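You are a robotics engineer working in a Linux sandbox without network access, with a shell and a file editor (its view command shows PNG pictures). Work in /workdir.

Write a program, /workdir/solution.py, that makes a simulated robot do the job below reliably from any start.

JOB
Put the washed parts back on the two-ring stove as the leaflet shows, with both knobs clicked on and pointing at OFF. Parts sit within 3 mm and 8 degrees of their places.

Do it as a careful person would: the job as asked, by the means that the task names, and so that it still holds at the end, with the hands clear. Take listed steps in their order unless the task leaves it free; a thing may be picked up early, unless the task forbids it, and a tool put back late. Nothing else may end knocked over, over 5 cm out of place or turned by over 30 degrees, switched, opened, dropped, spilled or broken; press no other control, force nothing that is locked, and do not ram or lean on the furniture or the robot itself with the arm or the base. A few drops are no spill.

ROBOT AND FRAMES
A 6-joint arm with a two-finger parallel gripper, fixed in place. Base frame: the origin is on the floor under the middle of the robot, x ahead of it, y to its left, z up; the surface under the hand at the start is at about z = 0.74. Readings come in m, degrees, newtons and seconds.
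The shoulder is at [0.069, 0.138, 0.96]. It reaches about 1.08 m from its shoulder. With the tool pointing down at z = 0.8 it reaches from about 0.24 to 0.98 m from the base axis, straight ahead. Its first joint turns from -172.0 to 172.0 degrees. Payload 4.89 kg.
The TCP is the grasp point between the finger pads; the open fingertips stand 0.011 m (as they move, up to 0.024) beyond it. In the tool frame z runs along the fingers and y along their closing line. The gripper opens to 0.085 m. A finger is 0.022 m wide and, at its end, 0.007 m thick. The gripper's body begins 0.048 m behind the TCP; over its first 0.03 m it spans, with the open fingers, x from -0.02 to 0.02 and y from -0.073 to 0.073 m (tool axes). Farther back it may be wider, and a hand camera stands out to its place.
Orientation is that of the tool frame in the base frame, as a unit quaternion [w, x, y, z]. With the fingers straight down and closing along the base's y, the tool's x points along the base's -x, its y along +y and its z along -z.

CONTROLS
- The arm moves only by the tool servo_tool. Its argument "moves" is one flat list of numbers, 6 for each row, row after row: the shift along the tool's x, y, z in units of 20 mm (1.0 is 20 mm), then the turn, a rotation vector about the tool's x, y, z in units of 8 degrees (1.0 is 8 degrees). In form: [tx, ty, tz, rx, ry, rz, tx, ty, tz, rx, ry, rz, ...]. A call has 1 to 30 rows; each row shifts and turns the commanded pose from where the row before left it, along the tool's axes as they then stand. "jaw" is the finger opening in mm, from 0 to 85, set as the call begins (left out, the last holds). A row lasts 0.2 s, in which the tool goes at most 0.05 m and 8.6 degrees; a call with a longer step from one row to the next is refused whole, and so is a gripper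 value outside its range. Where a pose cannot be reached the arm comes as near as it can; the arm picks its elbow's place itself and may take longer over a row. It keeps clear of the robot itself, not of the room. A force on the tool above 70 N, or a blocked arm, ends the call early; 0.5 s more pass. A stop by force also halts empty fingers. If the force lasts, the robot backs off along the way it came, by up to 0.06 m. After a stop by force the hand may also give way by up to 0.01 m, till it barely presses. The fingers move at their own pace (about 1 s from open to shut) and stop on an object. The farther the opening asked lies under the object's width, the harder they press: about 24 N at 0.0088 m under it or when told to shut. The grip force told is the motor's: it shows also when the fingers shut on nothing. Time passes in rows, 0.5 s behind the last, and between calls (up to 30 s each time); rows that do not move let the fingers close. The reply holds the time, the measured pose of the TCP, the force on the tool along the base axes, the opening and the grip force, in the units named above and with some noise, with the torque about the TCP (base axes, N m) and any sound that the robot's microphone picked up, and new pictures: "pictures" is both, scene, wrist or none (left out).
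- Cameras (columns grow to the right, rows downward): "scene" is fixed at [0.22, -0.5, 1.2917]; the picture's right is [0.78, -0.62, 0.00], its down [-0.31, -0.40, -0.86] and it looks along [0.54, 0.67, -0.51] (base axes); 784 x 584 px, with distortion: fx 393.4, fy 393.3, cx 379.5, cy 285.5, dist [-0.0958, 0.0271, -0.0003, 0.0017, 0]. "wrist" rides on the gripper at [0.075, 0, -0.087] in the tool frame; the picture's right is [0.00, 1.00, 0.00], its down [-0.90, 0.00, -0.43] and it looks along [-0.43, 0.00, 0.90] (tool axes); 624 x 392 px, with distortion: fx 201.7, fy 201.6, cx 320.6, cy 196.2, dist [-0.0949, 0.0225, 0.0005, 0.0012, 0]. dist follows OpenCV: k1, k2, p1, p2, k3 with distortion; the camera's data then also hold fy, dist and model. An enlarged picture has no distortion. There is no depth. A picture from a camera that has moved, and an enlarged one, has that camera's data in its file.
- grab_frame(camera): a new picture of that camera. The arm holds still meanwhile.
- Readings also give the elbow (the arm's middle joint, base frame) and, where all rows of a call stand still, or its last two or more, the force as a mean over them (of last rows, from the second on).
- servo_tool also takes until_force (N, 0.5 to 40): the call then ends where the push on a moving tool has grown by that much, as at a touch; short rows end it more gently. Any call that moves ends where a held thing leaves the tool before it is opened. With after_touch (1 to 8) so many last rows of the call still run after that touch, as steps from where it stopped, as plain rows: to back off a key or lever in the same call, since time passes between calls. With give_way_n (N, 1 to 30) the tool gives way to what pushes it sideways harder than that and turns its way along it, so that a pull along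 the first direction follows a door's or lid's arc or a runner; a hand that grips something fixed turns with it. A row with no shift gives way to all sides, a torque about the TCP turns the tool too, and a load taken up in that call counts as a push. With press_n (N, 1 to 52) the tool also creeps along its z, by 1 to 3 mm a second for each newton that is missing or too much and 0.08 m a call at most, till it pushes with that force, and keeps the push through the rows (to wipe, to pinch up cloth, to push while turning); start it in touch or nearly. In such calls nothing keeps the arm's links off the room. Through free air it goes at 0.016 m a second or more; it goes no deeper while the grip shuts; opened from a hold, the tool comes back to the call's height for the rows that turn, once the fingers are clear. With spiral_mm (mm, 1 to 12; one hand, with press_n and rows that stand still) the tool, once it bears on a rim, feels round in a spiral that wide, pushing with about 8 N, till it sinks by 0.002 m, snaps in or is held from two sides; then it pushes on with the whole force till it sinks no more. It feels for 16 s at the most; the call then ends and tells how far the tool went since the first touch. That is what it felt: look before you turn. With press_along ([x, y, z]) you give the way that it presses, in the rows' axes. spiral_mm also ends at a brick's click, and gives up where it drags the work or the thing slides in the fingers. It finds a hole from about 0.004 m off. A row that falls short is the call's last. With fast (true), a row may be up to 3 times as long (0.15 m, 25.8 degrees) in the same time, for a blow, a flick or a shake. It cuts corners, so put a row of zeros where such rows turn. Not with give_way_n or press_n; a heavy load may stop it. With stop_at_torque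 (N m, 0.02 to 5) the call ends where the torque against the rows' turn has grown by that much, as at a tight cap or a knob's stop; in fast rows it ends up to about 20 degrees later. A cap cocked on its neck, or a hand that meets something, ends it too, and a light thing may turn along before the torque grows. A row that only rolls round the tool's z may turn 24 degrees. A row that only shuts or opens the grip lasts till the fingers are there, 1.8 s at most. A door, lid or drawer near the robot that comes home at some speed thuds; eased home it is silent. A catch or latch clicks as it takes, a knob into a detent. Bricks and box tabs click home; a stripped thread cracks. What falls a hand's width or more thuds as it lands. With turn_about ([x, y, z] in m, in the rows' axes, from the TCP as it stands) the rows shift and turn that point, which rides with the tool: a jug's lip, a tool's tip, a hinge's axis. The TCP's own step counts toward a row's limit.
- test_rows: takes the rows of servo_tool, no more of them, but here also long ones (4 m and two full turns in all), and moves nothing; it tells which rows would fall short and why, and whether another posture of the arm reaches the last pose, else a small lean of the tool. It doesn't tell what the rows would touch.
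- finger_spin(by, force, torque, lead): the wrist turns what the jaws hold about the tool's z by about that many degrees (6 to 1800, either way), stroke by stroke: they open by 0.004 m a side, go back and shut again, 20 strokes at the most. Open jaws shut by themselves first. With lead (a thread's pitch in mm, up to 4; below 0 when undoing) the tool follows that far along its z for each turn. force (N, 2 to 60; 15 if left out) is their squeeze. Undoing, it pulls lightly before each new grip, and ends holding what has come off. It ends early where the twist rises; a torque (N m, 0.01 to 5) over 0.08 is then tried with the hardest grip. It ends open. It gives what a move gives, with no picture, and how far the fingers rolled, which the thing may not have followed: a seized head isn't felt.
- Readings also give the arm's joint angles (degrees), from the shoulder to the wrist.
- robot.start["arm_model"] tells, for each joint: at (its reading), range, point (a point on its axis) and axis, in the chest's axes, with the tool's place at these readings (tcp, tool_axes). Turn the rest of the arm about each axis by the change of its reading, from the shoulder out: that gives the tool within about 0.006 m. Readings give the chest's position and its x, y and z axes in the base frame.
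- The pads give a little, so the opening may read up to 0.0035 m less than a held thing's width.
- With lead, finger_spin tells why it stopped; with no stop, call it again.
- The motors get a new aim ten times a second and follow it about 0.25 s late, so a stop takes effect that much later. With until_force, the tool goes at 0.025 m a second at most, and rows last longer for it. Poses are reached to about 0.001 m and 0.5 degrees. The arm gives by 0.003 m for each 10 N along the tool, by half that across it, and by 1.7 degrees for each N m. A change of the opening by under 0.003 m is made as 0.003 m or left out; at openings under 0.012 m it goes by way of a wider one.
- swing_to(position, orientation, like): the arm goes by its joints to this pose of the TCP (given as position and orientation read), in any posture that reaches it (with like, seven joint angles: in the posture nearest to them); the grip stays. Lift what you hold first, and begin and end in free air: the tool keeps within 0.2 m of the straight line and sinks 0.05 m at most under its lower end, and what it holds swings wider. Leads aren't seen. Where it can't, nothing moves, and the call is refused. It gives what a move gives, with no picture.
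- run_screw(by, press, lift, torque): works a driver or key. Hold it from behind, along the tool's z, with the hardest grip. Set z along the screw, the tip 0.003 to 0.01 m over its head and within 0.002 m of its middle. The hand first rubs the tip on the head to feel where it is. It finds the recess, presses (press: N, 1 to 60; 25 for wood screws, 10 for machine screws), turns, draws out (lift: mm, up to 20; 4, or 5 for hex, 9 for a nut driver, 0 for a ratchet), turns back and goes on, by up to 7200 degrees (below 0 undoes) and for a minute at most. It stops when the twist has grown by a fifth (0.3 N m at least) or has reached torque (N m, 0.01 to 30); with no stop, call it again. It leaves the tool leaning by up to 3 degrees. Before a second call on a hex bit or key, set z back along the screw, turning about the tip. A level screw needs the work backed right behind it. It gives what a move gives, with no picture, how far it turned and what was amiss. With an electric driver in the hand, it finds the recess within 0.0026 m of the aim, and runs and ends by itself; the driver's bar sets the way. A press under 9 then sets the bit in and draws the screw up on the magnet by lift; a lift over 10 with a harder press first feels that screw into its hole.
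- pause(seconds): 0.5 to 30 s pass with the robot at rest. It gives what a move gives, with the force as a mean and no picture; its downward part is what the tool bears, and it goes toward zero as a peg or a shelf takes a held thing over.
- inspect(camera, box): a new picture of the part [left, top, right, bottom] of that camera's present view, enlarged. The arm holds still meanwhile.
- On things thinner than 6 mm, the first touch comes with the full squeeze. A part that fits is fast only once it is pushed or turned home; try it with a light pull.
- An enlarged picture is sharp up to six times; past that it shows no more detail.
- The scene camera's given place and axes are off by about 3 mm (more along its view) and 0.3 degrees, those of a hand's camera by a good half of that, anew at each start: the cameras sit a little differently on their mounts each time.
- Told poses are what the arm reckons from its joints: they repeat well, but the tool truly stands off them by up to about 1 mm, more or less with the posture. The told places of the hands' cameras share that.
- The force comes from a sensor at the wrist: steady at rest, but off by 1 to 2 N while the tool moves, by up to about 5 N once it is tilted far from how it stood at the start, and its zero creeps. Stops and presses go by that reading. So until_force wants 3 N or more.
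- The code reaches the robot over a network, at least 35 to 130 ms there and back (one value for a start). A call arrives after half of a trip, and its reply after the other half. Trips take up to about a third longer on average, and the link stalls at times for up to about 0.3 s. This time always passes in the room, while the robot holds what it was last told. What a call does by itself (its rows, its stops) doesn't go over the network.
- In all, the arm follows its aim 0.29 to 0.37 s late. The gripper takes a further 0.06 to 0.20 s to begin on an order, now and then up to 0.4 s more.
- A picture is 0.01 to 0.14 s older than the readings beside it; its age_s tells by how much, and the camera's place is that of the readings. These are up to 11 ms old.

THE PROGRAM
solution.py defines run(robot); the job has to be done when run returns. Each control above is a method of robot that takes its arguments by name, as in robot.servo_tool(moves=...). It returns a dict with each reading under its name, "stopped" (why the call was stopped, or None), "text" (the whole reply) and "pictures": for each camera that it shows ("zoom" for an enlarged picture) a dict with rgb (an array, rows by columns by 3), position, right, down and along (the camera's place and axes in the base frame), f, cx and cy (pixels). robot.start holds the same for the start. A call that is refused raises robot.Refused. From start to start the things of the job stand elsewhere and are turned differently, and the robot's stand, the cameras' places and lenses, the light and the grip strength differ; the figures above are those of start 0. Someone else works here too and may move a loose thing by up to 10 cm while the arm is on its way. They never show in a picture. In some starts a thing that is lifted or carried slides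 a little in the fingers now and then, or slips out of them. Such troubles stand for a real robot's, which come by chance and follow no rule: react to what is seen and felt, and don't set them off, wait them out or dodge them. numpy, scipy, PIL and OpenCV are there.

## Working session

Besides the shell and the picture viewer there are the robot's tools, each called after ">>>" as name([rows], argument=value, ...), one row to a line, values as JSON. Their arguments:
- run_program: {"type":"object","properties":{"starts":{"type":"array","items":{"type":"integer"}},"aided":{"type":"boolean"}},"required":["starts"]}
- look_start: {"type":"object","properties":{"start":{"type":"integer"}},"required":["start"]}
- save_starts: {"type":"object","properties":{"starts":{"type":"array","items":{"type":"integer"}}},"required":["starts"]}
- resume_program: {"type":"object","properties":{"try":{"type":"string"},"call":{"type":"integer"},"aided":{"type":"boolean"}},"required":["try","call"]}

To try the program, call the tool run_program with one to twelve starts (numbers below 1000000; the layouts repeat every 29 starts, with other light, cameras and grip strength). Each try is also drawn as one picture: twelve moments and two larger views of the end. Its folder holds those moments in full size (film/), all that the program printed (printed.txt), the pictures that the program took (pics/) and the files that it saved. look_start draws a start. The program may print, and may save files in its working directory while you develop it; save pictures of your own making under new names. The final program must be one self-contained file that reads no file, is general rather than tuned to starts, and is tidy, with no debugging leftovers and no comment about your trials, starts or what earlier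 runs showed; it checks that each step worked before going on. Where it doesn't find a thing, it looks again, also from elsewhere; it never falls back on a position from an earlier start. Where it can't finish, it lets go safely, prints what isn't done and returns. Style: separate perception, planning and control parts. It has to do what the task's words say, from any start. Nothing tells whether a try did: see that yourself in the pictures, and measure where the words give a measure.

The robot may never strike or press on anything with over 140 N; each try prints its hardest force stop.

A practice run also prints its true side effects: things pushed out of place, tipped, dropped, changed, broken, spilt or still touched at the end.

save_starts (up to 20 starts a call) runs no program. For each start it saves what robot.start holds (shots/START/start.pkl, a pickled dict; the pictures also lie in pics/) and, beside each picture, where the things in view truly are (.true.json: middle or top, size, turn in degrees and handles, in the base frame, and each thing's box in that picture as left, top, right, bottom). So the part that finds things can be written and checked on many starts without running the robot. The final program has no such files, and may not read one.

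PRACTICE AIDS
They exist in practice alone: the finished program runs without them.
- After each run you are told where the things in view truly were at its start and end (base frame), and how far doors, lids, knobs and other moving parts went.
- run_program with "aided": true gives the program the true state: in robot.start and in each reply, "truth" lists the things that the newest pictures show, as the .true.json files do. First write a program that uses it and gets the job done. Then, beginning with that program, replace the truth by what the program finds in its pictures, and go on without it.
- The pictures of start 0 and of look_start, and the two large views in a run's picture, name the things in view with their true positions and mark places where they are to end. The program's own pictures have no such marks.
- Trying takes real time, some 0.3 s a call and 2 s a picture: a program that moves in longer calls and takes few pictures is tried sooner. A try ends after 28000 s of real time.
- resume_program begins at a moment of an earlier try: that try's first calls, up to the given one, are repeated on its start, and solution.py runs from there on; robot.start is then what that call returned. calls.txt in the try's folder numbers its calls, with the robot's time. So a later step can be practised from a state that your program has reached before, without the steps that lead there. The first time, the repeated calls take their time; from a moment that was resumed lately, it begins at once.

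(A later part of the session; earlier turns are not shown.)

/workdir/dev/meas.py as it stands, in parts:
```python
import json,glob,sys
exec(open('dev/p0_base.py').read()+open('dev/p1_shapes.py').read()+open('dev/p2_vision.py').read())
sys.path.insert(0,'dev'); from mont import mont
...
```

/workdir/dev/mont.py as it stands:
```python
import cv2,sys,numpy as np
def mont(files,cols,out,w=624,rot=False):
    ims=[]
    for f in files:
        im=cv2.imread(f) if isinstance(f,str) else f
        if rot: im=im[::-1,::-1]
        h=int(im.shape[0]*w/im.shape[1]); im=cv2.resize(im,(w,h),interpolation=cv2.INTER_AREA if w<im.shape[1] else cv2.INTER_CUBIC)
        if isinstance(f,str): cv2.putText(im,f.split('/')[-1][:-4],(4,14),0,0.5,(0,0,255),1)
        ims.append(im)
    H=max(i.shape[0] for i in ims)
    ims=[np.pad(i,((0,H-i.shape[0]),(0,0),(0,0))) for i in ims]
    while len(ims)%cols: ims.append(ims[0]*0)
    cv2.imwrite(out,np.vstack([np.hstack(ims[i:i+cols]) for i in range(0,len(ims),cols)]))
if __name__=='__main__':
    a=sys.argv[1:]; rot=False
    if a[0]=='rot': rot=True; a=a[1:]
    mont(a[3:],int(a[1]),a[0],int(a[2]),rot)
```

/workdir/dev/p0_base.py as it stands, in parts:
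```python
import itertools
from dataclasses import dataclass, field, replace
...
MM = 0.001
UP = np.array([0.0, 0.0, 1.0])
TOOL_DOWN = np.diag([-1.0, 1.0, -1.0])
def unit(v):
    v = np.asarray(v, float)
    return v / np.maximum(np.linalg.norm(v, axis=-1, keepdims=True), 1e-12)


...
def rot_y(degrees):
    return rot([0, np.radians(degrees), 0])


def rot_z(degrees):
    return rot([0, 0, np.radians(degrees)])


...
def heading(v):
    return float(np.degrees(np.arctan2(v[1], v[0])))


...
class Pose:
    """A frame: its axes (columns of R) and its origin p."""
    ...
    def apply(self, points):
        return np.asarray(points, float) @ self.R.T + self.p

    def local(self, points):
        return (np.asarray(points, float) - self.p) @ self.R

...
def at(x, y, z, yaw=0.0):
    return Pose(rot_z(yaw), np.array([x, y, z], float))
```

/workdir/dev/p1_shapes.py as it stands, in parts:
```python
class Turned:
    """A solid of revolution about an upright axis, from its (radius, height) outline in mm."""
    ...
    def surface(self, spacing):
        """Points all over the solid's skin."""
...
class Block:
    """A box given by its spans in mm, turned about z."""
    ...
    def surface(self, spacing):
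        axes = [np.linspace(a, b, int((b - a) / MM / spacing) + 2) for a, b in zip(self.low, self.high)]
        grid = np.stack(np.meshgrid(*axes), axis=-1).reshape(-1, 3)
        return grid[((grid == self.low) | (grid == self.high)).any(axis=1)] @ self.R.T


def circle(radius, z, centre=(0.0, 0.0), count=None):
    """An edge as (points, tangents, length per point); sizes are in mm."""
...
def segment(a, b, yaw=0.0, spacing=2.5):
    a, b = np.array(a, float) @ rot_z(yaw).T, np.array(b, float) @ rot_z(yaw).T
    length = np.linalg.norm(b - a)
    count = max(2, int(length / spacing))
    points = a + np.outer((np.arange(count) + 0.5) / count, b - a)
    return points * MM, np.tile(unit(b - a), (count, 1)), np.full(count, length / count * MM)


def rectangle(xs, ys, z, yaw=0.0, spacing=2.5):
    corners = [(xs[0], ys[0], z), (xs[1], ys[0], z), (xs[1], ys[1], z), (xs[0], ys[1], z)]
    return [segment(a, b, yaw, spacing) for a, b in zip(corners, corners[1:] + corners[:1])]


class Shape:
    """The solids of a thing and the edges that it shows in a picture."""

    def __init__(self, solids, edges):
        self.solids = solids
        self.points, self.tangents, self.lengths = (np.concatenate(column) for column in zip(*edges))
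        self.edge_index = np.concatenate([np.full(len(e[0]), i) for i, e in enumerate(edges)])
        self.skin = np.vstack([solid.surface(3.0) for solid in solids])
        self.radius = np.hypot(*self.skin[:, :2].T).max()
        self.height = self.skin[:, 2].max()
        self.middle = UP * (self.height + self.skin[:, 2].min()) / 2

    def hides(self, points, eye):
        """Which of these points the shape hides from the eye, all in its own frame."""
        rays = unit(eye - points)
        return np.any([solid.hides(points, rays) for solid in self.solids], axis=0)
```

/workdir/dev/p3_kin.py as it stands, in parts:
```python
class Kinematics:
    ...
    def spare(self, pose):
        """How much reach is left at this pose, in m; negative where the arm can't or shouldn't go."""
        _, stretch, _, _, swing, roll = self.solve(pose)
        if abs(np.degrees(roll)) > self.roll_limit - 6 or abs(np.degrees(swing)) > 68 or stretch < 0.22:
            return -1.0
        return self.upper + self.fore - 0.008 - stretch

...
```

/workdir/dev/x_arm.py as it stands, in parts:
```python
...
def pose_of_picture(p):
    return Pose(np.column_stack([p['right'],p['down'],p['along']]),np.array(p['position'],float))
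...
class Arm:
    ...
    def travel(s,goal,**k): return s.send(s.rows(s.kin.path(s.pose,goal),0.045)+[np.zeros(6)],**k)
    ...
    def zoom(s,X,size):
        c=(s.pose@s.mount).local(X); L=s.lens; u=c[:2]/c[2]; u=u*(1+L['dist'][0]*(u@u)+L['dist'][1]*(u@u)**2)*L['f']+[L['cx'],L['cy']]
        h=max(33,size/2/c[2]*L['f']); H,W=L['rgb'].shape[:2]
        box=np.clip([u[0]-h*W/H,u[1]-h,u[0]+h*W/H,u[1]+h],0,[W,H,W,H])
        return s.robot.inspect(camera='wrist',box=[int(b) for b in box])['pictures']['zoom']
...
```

```bash
cd /workdir; python3 - <<'E'
import re
s=open('dev/p1_shapes.py').read()
s=s[:s.index('class Shape:')]+'''class Shape:
    """The solids of a thing and the edges that it shows in a picture."""

    def __init__(self, solids, edges=(), spacing=3.0):
        self.solids = solids
        if edges:
            self.points, self.tangents, self.lengths = (np.concatenate(column) for column in zip(*edges))
        self.skin = np.vstack([solid.surface(spacing) for solid in solids])
        self.radius = np.hypot(*self.skin[:, :2].T).max()
        self.height = self.skin[:, 2].max()
        self.middle = UP * (self.height + self.skin[:, 2].min()) / 2

    def hides(self, points, eye):
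        """Which of these points the shape hides from the eye, all in its own frame."""
        rays = unit(eye - points)
        return np.any([solid.hides(points, rays) for solid in self.solids], axis=0)


def turned_shape(outline, corners):
    return Shape([Turned(outline)], [circle(r, z) for r, z in corners])


def burner_shape(radius):
    collar, bore = radius - 7.9, radius - 12
    outline = [(0, 0), (11, 0), (12, 1), (12, 11), (17, 11), (radius, 16), (radius, 26), (collar, 26),
               (collar, 32), (bore, 32), (bore, 26), (0, 26)]
    return turned_shape(outline, outline[1:2] + outline[3:11] + [(9, 26.3)])


def flame_ring_shape(radius):
    bore = radius - 7.25
    outline = [(bore + 1.1, 0), (radius, 0), (radius, 13), (bore + 1.1, 13), (bore, 11.6), (bore, 1.4)]
    return turned_shape(outline, outline)


def cover_shape(radius):
    spigot = radius - 8.9
    outline = [(0, 0), (spigot - 1, 0), (spigot, 1), (spigot, 6), (radius, 6), (radius, 11.5), (radius - 1.4, 13), (0, 13)]
    return turned_shape(outline, outline[1:2] + outline[3:7])


def trivet_shape():
    outline = [(14, 0), (18.2, 0), (19.3, 1), (19.3, 6), (30, 6), (30, 14), (14, 14)]
    return turned_shape(outline, outline[:2] + outline[3:])


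def drip_pan_shape():
    outline = [(18.6, 0), (46, 0), (58, 12), (43, 3), (21, 3), (21, 11), (17.6, 11), (17.6, 1)]
    return turned_shape(outline, outline[:7])


def knob_shape():
    """The white mark, and so the pointer, lies along +x."""
    solids = [Turned([(0, 0), (17, 0), (17, 7), (0, 7)]), Block((-16, 16), (-6, 6), (7, 21)),
              Block((-15, 15), (-5, 5), (21, 23))]
    edges = [circle(17, 7), circle(17, 0), circle(3.8, 0)] + rectangle((3.2, 15), (-1.6, 1.6), 23, spacing=1.5)
    edges += rectangle((-15.5, 15.5), (-5.5, 5.5), 22.4) + rectangle((-16, 16), (-6, 6), 7)
    edges += [segment((x, y, 7), (x, y, 21)) for x in (-16, 16) for y in (-6, 6)]
    return Shape(solids, edges)


def pan_support_shape():
    """The four arms lie along x and y."""
    outline = [(66, 0), (74, 0), (74, 5.8), (66, 5.8)]
    solids, edges = [Turned(outline)], [circle(r, z) for r, z in outline]
    for yaw in (0, 90, 180, 270):
        solids += [Block((20.2, 73.5), (-2.9, 2.9), (50.8, 58.8), yaw), Block((67, 73.5), (-2.9, 2.9), (5, 51), yaw)]
        for y in (-2.9, 2.9):
            corners = [(67, y, 6), (67, y, 50.8), (20.2, y, 50.8), (20.2, y, 58.8), (73.5, y, 58.8), (73.5, y, 6)]
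            edges += [segment(a, b, yaw, 5) for a, b in zip(corners, corners[1:])]
        edges += [segment((x, -2.9, 58.8), (x, 2.9, 58.8), yaw) for x in (20.2, 73.5)]
    return Shape(solids, edges)


# The stove's frame has its origin in the middle of the top, x towards the back and y to the left.
WELL_X, SPINDLE_X, RING_Y = 28.0, -80.0, 88.0
BOARD_UNDER_STOVE = at(-0.045, 0, -0.055)
BOARD_THICKNESS = 0.012


def stove_shape():
    solids = [Block((-110, 110), (-180, 180), (-47, -3.5)), Block((-106, 106), (-176, 176), (-4, 0))]
    edges = rectangle((-110, 110), (-180, 180), -3.5, spacing=8)
    rim = [(59.7, 0), (59.7, 6), (63.2, 6), (65.1, 3), (65.1, 0)]
    socket = [(12.7, 0), (12.7, 10.8), (13.9, 12), (17, 12), (17, 0)]
    spindle = [(0, 0), (9, 0), (9, 2.2), (3, 2.2), (3, 13), (2, 14.2), (0, 14.2)]
    for y in (RING_Y, -RING_Y):
        solids += [Turned(rim, (WELL_X, y)), Turned(socket, (WELL_X, y)), Turned(spindle, (SPINDLE_X, y))]
        edges += [circle(r, z, (WELL_X, y)) for r, z in rim[:2] + rim[4:] + socket[:1] + socket[2:]]
        edges += [circle(r, z, (SPINDLE_X, y)) for r, z in (spindle[2], spindle[5])]
    return Shape(solids, edges)


def board_shape():
    """The board that the stove stands on, with its two burner holders; the origin is on its top."""
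    holder = [(13, 0), (13, 8), (17, 8), (17, 0)]
    solids, edges = [Block((-170, 170), (-440, 440), (-12, 0))], rectangle((-170, 170), (-440, 440), -1, spacing=8)
    for y in (400, -400):
        solids.append(Turned(holder, (-30, y)))
        edges += [circle(r, z, (-30, y)) for r, z in holder]
    return Shape(solids, edges)


def finger_reach(opening):
    """How far the fingertips stand beyond the TCP at this opening; both in mm."""
    return np.sqrt(57.15 ** 2 - (opening / 2 - 5.5) ** 2) - 32.5


@functools.lru_cache(maxsize=None)
def fingers_shape(opening):
    """Pads, links and palm in the tool frame, at an opening in whole mm."""
    tip, half = finger_reach(opening), opening / 2
    solids = [Block((-20, 20), (-30, 30), (-78, -48))]
    for side in (1, -1):
        for width, inner, outer, top, end in ((11, half, half + 7.5, tip - 38, tip),
                                              (11, half + 7, half + 15, tip - 40, tip - 6),
                                              (14, half, half + 24, tip - 45, tip - 32),
                                              (20, min(half + 4, 28), half + 36, -50, tip - 40),
                                              (20, 28, 60 + opening / 6, -78, -46)):
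            solids.append(Block((-width, width), sorted((side * inner, side * outer)), (top, end)))
    return Shape(solids, spacing=4.0)


STOVE, BOARD = stove_shape(), board_shape()
HAND_BODY = Shape([Turned([(0, -200), (42, -200), (42, -82), (0, -82)]), Block((35, 98), (-22, 22), (-125, -74)),
                   Block((-58, -35), (-12, 12), (-130, -72))], spacing=8.0)


@dataclass(frozen=True)
class Grip:
    """Where the pads take a part: its width there, and the upright line that they touch (mm, in the part's frame)."""
    width: float
    low: float
    high: float
    off_centre: float = 0.0


@dataclass(eq=False)
class Kind:
    name: str
    shape: Shape
    grip: Grip
    fit_depth: float            # how far it sinks into or over its seat, in m
    finish: str
    period: float = 0.0         # it looks the same after this turn about its axis; 0 if it is round
    count: int = 1
    rest_tilts: tuple = (0,)    # the tilts at which it can lie on a flat top


KNOB = Kind("knob", knob_shape(), Grip(12, 9, 21), 0.012, "black", period=360, count=2, rest_tilts=(0, 180))
PAN = Kind("drip pan", drip_pan_shape(), Grip(42, 4, 11), 0.012, "steel", count=2)
LARGE_BURNER = Kind("large burner", burner_shape(28), Grip(56, 16, 26), 0.011, "steel", rest_tilts=(0, 43, 90, 180))
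SMALL_BURNER = Kind("small burner", burner_shape(22), Grip(44, 16, 26), 0.011, "steel", rest_tilts=(0, 56, 90, 180))
LARGE_RING = Kind("large flame ring", flame_ring_shape(28), Grip(56, 0, 13), 0.006, "brass", rest_tilts=(0, 90))
SMALL_RING = Kind("small flame ring", flame_ring_shape(22), Grip(44, 0, 13), 0.006, "brass", rest_tilts=(0, 90))
LARGE_COVER = Kind("large cover", cover_shape(29), Grip(58, 6, 11.5), 0.006, "black", rest_tilts=(0, 90, 180))
SMALL_COVER = Kind("small cover", cover_shape(23), Grip(46, 6, 11.5), 0.006, "black", rest_tilts=(0, 90, 180))
SUPPORT = Kind("pan support", pan_support_shape(), Grip(6, 51, 59, 34), 0.006, "black", period=90, count=2)
TRIVET = Kind("trivet", trivet_shape(), Grip(60, 6, 14), 0.006, "steel", rest_tilts=(0, 90, 180))
KINDS = (KNOB, PAN, LARGE_BURNER, SMALL_BURNER, LARGE_RING, SMALL_RING, LARGE_COVER, SMALL_COVER, SUPPORT, TRIVET)


@dataclass(eq=False)
class Seat:
    kind: Kind
    side: str
    pose: Pose                  # in the stove's frame

    @property
    def name(self):
        return f"{self.side} {self.kind.name}"


def leaflet_steps():
    """The seats in the leaflet's order. The knobs point back, at OFF; the supports' arms run diagonally."""
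    steps = (((KNOB, KNOB), SPINDLE_X, 2.3, 0), ((PAN, PAN), WELL_X, 0, 0),
             ((LARGE_BURNER, SMALL_BURNER), WELL_X, 1, 0), ((LARGE_RING, SMALL_RING), WELL_X, 27, 0),
             ((LARGE_COVER, SMALL_COVER), WELL_X, 34, 0), ((SUPPORT, SUPPORT), WELL_X, 0, 45),
             ((None, TRIVET), WELL_X, 53, 0))
    return [Seat(kind, side, at(x * MM, y * MM, z * MM, yaw)) for kinds, x, z, yaw in steps
            for kind, side, y in zip(kinds, ("left", "right"), (RING_Y, -RING_Y)) if kind]

'''
open('dev/p1_shapes.py','w').write(s)
b=open('dev/p0_base.py').read().replace('import itertools','import functools\nimport itertools')
open('dev/p0_base.py','w').write(b)
E
cat dev/p0_base.py dev/p3_kin.py dev/x_arm.py > solution.py; cat >> solution.py <<'E'
def vantage(a,X,d,yaw,pitch,off=12):
    for extra in range(0,50,5):
        az=heading(X-a.kin.base)
        R=rot_z(az)@rot_y(-extra)@rot_z(yaw-az)@rot_y(-pitch)@TOOL_DOWN
        P=Pose(R,X-d*(R@rot_y(-off)@UP)-R@a.mount.p)
        if a.kin.spare(P)>0.02: return P
def run(robot):
    a=Arm(robot)
    st=[t for t in robot.start['truth'] if t['name']=='two-ring stove'][0]; S=at(*st['centre'][:2],0.807,st['yaw']+90)
    a.travel(vantage(a,np.array([0.78,0.1,0.8]),0.45,0,10)); robot.grab_frame(camera='wrist')
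    for yaw,pitch,d in ((0,30,0.3),(-65,5,0.3),(65,5,0.3)):
        a.travel(vantage(a,S.p,d,yaw,pitch,15)); a.zoom(S.p,0.25)
    for x,y in ((0.03,0.38),(-0.18,0.38),(-0.2,0),(-0.18,-0.38),(0.03,-0.38)):
        X=S.apply([x,y,-0.045])
        a.travel(vantage(a,X,0.42,0,6)); a.zoom(X,0.3)
    s=robot.start['pictures']['scene']
    c=pose_of_picture(s).local(S.apply([0.32,0,0.07])); u=c[:2]/c[2]*s['f']+[s['cx'],s['cy']]; h=0.2/c[2]*s['f']
    robot.inspect(camera='scene',box=[int(v) for v in np.clip([u[0]-h,u[1]-h*.8,u[0]+h,u[1]+h*.8],0,[784,584,784,584])])
E
```

```text
(no output)
```

>>> run_program(starts=[0,1,5,6,11,17], aided=true)

```text
start 0: the program ran to its end; ended at 27 s after 19 calls; force stops 0; side effects: none; picture: runs/011_start0/film.png
truly, at the start (base frame, m): two-ring stove middle [0.828, 0.144, 0.786], turned -87.0 degrees; drip pan middle [0.668, 0.416, 0.758], turned -87.0 degrees; large burner middle [0.782, 0.595, 0.756], turned 10.0 degrees; large flame ring middle [0.637, 0.561, 0.758], turned -108.0 degrees; large burner cover middle [0.622, 0.296, 0.758], turned 112.0 degrees; pan support middle [0.841, 0.44, 0.781], turned -98.0 degrees; drip pan middle [0.698, -0.143, 0.758], turned -87.0 degrees; small burner middle [0.65, -0.341, 0.756], turned 76.0 degrees; small flame ring middle [0.77, -0.303, 0.757], turned -169.0 degrees; small burner cover middle [0.667, -0.03, 0.758], turned -87.0 degrees; pan support middle [0.921, -0.146, 0.781], turned 32.0 degrees; coffee pot trivet middle [0.665, 0.129, 0.759], turned 80.0 degrees; gas knob middle [0.653, 0.22, 0.763], turned -112.0 degrees; gas knob middle [0.663, 0.05, 0.763], turned -62.0 degrees; stove parts board middle [0.783, 0.142, 0.75], turned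 -87.0 degrees
truly, at the end (base frame, m): two-ring stove middle [0.828, 0.144, 0.786], turned -87.0 degrees; drip pan middle [0.668, 0.416, 0.758], turned -87.0 degrees; large burner middle [0.782, 0.595, 0.756], turned 10.0 degrees; large flame ring middle [0.637, 0.561, 0.758], turned -108.0 degrees; large burner cover middle [0.622, 0.296, 0.758], turned 112.0 degrees; pan support middle [0.841, 0.44, 0.781], turned -98.0 degrees; drip pan middle [0.698, -0.143, 0.758], turned -87.0 degrees; small burner middle [0.65, -0.341, 0.756], turned 76.0 degrees; small flame ring middle [0.77, -0.303, 0.757], turned -169.0 degrees; small burner cover middle [0.667, -0.03, 0.758], turned -87.0 degrees; pan support middle [0.921, -0.146, 0.781], turned 32.0 degrees; coffee pot trivet middle [0.665, 0.129, 0.759], turned 80.0 degrees; gas knob middle [0.653, 0.22, 0.763], turned -112.0 degrees; gas knob middle [0.663, 0.05, 0.763], turned -62.0 degrees
truly, parts that move: churn crank turns from 0 (shut) to 360 (open) degrees: 0 at the start, 0 to 0 on the way, 0 at the end; churn paddle turns from 0 (shut) to 360 (open) degrees: 0 at the start, 0 to 0 on the way, 0 at the end

start 1: the program ran to its end; ended at 28 s after 19 calls; force stops 0; side effects: none; picture: runs/011_start1/film.png
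truly, at the start (base frame, m): two-ring stove middle [0.775, 0.08, 0.786], turned -90.0 degrees; drip pan middle [0.63, 0.36, 0.758], turned -90.0 degrees; large burner middle [0.751, 0.551, 0.756], turned -3.0 degrees; large flame ring middle [0.551, 0.525, 0.753], turned -32.0 degrees; large burner cover middle [0.605, 0.245, 0.758], turned -90.0 degrees; pan support middle [0.805, 0.375, 0.781], turned -101.0 degrees; drip pan middle [0.623, -0.255, 0.758], turned -31.0 degrees; small burner middle [0.746, -0.352, 0.768], turned -28.0 degrees; small flame ring middle [0.643, -0.394, 0.746], turned 10.0 degrees; small burner cover middle [0.605, -0.085, 0.758], turned -90.0 degrees; pan support middle [0.805, -0.215, 0.781], turned -79.0 degrees; coffee pot trivet middle [0.605, 0.08, 0.759], turned -90.0 degrees; gas knob middle [0.583, 0.17, 0.763], turned 12.0 degrees; gas knob middle [0.613, 0.007, 0.763], turned 112.0 degrees; stove parts board middle [0.73, 0.08, 0.75], turned -90.0 degrees
truly, at the end (base frame, m): two-ring stove middle [0.775, 0.08, 0.786], turned -90.0 degrees; drip pan middle [0.63, 0.36, 0.758], turned -90.0 degrees; large burner middle [0.751, 0.551, 0.756], turned -3.0 degrees; large flame ring middle [0.551, 0.525, 0.753], turned -32.0 degrees; large burner cover middle [0.605, 0.245, 0.758], turned -90.0 degrees; pan support middle [0.805, 0.375, 0.781], turned -101.0 degrees; drip pan middle [0.623, -0.255, 0.758], turned -31.0 degrees; small burner middle [0.746, -0.352, 0.768], turned -28.0 degrees; small flame ring middle [0.643, -0.394, 0.746], turned 10.0 degrees; small burner cover middle [0.605, -0.085, 0.758], turned -90.0 degrees; pan support middle [0.805, -0.215, 0.781], turned -79.0 degrees; coffee pot trivet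 middle [0.605, 0.08, 0.759], turned -90.0 degrees; gas knob middle [0.583, 0.17, 0.763], turned 12.0 degrees; gas knob middle [0.613, 0.007, 0.763], turned 112.0 degrees

start 5: the program ran to its end; ended at 29 s after 19 calls; force stops 0; side effects: none; picture: runs/011_start5/film.png
truly, at the start (base frame, m): two-ring stove middle [0.775, 0.23, 0.786], turned -90.0 degrees; drip pan middle [0.585, 0.521, 0.758], turned 170.0 degrees; large burner middle [0.713, 0.694, 0.759], turned -5.0 degrees; large flame ring middle [0.605, 0.63, 0.758], turned -90.0 degrees; large burner cover middle [0.605, 0.395, 0.758], turned -90.0 degrees; pan support middle [0.805, 0.525, 0.781], turned -101.0 degrees; drip pan middle [0.63, -0.05, 0.758], turned -90.0 degrees; small burner middle [0.757, -0.001, 0.768], turned -41.0 degrees; small flame ring middle [0.6, -0.224, 0.754], turned -152.0 degrees; small burner cover middle [0.576, 0.061, 0.758], turned -8.0 degrees; pan support middle [0.836, -0.148, 0.781], turned -5.0 degrees; coffee pot trivet middle [0.605, 0.23, 0.759], turned -90.0 degrees; gas knob middle [0.605, 0.315, 0.763], turned -115.0 degrees; gas knob middle [0.604, 0.136, 0.763], turned -105.0 degrees
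truly, at the end (base frame, m): two-ring stove middle [0.775, 0.23, 0.786], turned -90.0 degrees; drip pan middle [0.585, 0.521, 0.758], turned 170.0 degrees; large burner middle [0.713, 0.694, 0.759], turned -5.0 degrees; large flame ring middle [0.605, 0.63, 0.758], turned -90.0 degrees; large burner cover middle [0.605, 0.395, 0.758], turned -90.0 degrees; pan support middle [0.805, 0.525, 0.781], turned -101.0 degrees; drip pan middle [0.63, -0.05, 0.758], turned -90.0 degrees; small burner middle [0.757, -0.001, 0.768], turned -41.0 degrees; small flame ring middle [0.6, -0.224, 0.754], turned -152.0 degrees; small burner cover middle [0.576, 0.061, 0.758], turned -8.0 degrees; pan support middle [0.836, -0.148, 0.781], turned -5.0 degrees; coffee pot trivet middle [0.605, 0.23, 0.759], turned -90.0 degrees; gas knob middle [0.605, 0.315, 0.763], turned -115.0 degrees; gas knob middle [0.604, 0.136, 0.763], turned -105.0 degrees
truly, parts that move: churn crank turns from 0 (shut) to 360 (open) degrees: 0 at the start, 0 to 0 on the way, 0 at the end

start 6: the program ran to its end; ended at 28 s after 19 calls; force stops 0; side effects: none; picture: runs/011_start6/film.png
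truly, at the start (base frame, m): two-ring stove middle [0.725, 0.28, 0.786], turned -90.0 degrees; drip pan middle [0.58, 0.56, 0.758], turned -90.0 degrees; large burner middle [0.627, 0.759, 0.756], turned 28.0 degrees; large flame ring middle [0.535, 0.677, 0.758], turned 28.0 degrees; large burner cover middle [0.555, 0.445, 0.758], turned -90.0 degrees; pan support middle [0.742, 0.579, 0.781], turned -85.0 degrees; drip pan middle [0.628, -0.022, 0.758], turned -1.0 degrees; small burner middle [0.653, -0.178, 0.758], turned 180.0 degrees; small flame ring middle [0.558, -0.204, 0.746], turned -12.0 degrees; small burner cover middle [0.555, 0.115, 0.758], turned -90.0 degrees; pan support middle [0.813, -0.042, 0.781], turned 46.0 degrees; coffee pot trivet middle [0.555, 0.28, 0.759], turned -90.0 degrees; gas knob middle [0.556, 0.378, 0.763], turned -77.0 degrees; gas knob middle [0.535, 0.198, 0.763], turned -11.0 degrees; stove parts board middle [0.68, 0.28, 0.75], turned -90.0 degrees
truly, at the end (base frame, m): two-ring stove middle [0.725, 0.28, 0.786], turned -90.0 degrees; drip pan middle [0.58, 0.56, 0.758], turned -90.0 degrees; large burner middle [0.627, 0.759, 0.756], turned 28.0 degrees; large flame ring middle [0.535, 0.677, 0.758], turned 28.0 degrees; large burner cover middle [0.555, 0.445, 0.758], turned -90.0 degrees; pan support middle [0.742, 0.579, 0.781], turned -85.0 degrees; drip pan middle [0.628, -0.022, 0.758], turned -1.0 degrees; small burner middle [0.653, -0.178, 0.758], turned 180.0 degrees; small flame ring middle [0.558, -0.204, 0.746], turned -12.0 degrees; small burner cover middle [0.555, 0.115, 0.758], turned -90.0 degrees; pan support middle [0.813, -0.042, 0.781], turned 46.0 degrees; coffee pot trivet middle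 [0.555, 0.28, 0.759], turned -90.0 degrees; gas knob middle [0.556, 0.378, 0.763], turned -77.0 degrees; gas knob middle [0.535, 0.198, 0.763], turned -11.0 degrees

start 11: the program ran to its end; ended at 30 s after 19 calls; force stops 0; side effects: none; picture: runs/011_start11/film.png
truly, at the start (base frame, m): two-ring stove middle [0.775, 0.28, 0.786], turned -90.0 degrees; drip pan middle [0.63, 0.56, 0.758], turned -90.0 degrees; large burner middle [0.793, 0.746, 0.759], turned 158.0 degrees; large flame ring middle [0.608, 0.723, 0.758], turned 78.0 degrees; large burner cover middle [0.605, 0.445, 0.758], turned -90.0 degrees; pan support middle [0.805, 0.575, 0.781], turned -101.0 degrees; drip pan middle [0.612, -0.006, 0.758], turned -15.0 degrees; small burner middle [0.7, -0.155, 0.768], turned 6.0 degrees; small flame ring middle [0.608, -0.17, 0.755], turned 159.0 degrees; small burner cover middle [0.605, 0.115, 0.758], turned -90.0 degrees; pan support middle [0.85, -0.039, 0.781], turned -16.0 degrees; coffee pot trivet middle [0.605, 0.28, 0.759], turned -90.0 degrees; gas knob middle [0.616, 0.365, 0.763], turned -175.0 degrees; gas knob middle [0.605, 0.195, 0.763], turned -65.0 degrees
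truly, at the end (base frame, m): two-ring stove middle [0.775, 0.28, 0.786], turned -90.0 degrees; drip pan middle [0.63, 0.56, 0.758], turned -90.0 degrees; large burner middle [0.793, 0.746, 0.759], turned 158.0 degrees; large flame ring middle [0.608, 0.723, 0.758], turned 78.0 degrees; large burner cover middle [0.605, 0.445, 0.758], turned -90.0 degrees; pan support middle [0.805, 0.575, 0.781], turned -101.0 degrees; drip pan middle [0.612, -0.006, 0.758], turned -15.0 degrees; small burner middle [0.7, -0.155, 0.768], turned 6.0 degrees; small flame ring middle [0.608, -0.17, 0.755], turned 159.0 degrees; small burner cover middle [0.605, 0.115, 0.758], turned -90.0 degrees; pan support middle [0.85, -0.039, 0.781], turned -16.0 degrees; coffee pot trivet middle [0.605, 0.28, 0.759], turned -90.0 degrees; gas knob middle [0.616, 0.365, 0.763], turned -175.0 degrees; gas knob middle [0.605, 0.195, 0.763], turned -65.0 degrees
truly, parts that move: churn crank turns from 0 (shut) to 360 (open) degrees: 0 at the start, 0 to 0 on the way, 0 at the end; churn paddle turns from 0 (shut) to 360 (open) degrees: 0 at the start, 0 to 0 on the way, 0 at the end

start 17: the program ran to its end; ended at 28 s after 19 calls; force stops 0; side effects: none; picture: runs/011_start17/film.png
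truly, at the start (base frame, m): two-ring stove middle [0.775, 0.23, 0.786], turned -90.0 degrees; drip pan middle [0.63, 0.51, 0.758], turned -90.0 degrees; large burner middle [0.622, 0.703, 0.756], turned -92.0 degrees; large flame ring middle [0.605, 0.63, 0.758], turned -90.0 degrees; large burner cover middle [0.605, 0.395, 0.758], turned -90.0 degrees; pan support middle [0.805, 0.525, 0.781], turned -101.0 degrees; drip pan middle [0.614, -0.072, 0.758], turned 110.0 degrees; small burner middle [0.749, -0.272, 0.756], turned -21.0 degrees; small flame ring middle [0.642, -0.217, 0.756], turned 7.0 degrees; small burner cover middle [0.605, 0.065, 0.758], turned -90.0 degrees; pan support middle [0.881, -0.068, 0.781], turned 57.0 degrees; coffee pot trivet middle [0.568, 0.235, 0.759], turned -60.0 degrees; gas knob middle [0.605, 0.315, 0.763], turned -115.0 degrees; gas knob middle [0.618, 0.157, 0.763], turned 81.0 degrees; stove parts board middle [0.73, 0.23, 0.75], turned -90.0 degrees
truly, at the end (base frame, m): two-ring stove middle [0.775, 0.23, 0.786], turned -90.0 degrees; drip pan middle [0.63, 0.51, 0.758], turned -90.0 degrees; large burner middle [0.622, 0.703, 0.756], turned -92.0 degrees; large flame ring middle [0.605, 0.63, 0.758], turned -90.0 degrees; large burner cover middle [0.605, 0.395, 0.758], turned -90.0 degrees; pan support middle [0.805, 0.525, 0.781], turned -101.0 degrees; drip pan middle [0.614, -0.072, 0.758], turned 110.0 degrees; small burner middle [0.749, -0.272, 0.756], turned -21.0 degrees; small flame ring middle [0.642, -0.217, 0.756], turned 7.0 degrees; small burner cover middle [0.605, 0.065, 0.758], turned -90.0 degrees; pan support middle [0.881, -0.068, 0.781], turned 57.0 degrees; coffee pot trivet middle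 [0.568, 0.235, 0.759], turned -60.0 degrees; gas knob middle [0.605, 0.315, 0.763], turned -115.0 degrees; gas knob middle [0.618, 0.157, 0.763], turned 81.0 degrees
truly, parts that move: churn crank turns from 0 (shut) to 360 (open) degrees: 0 at the start, 0 to 0 on the way, 0 at the end; churn paddle turns from 0 (shut) to 360 (open) degrees: 0 at the start, 0 to 0 on the way, 0 at the end
```

```bash
cd /workdir; ls runs; python3 dev/mont.py pics/m.png 4 480 $(ls runs/*_start11/pics/*.png | tail -n +3)  $(ls runs/*_start17/pics/*zoom.png | tail -n 3) $(ls runs/*_start5/pics/*zoom.png | tail -n +4 | head -n 2) $(ls runs/*_start6/pics/*zoom.png | tail -n 3 | head -n 1)
```

```text
003_start1
004_start1
005_start1
006_start1
007_start2
008_start16
009_start16
010_start3
011_start0
011_start1
011_start11
011_start17
011_start5
011_start6
```

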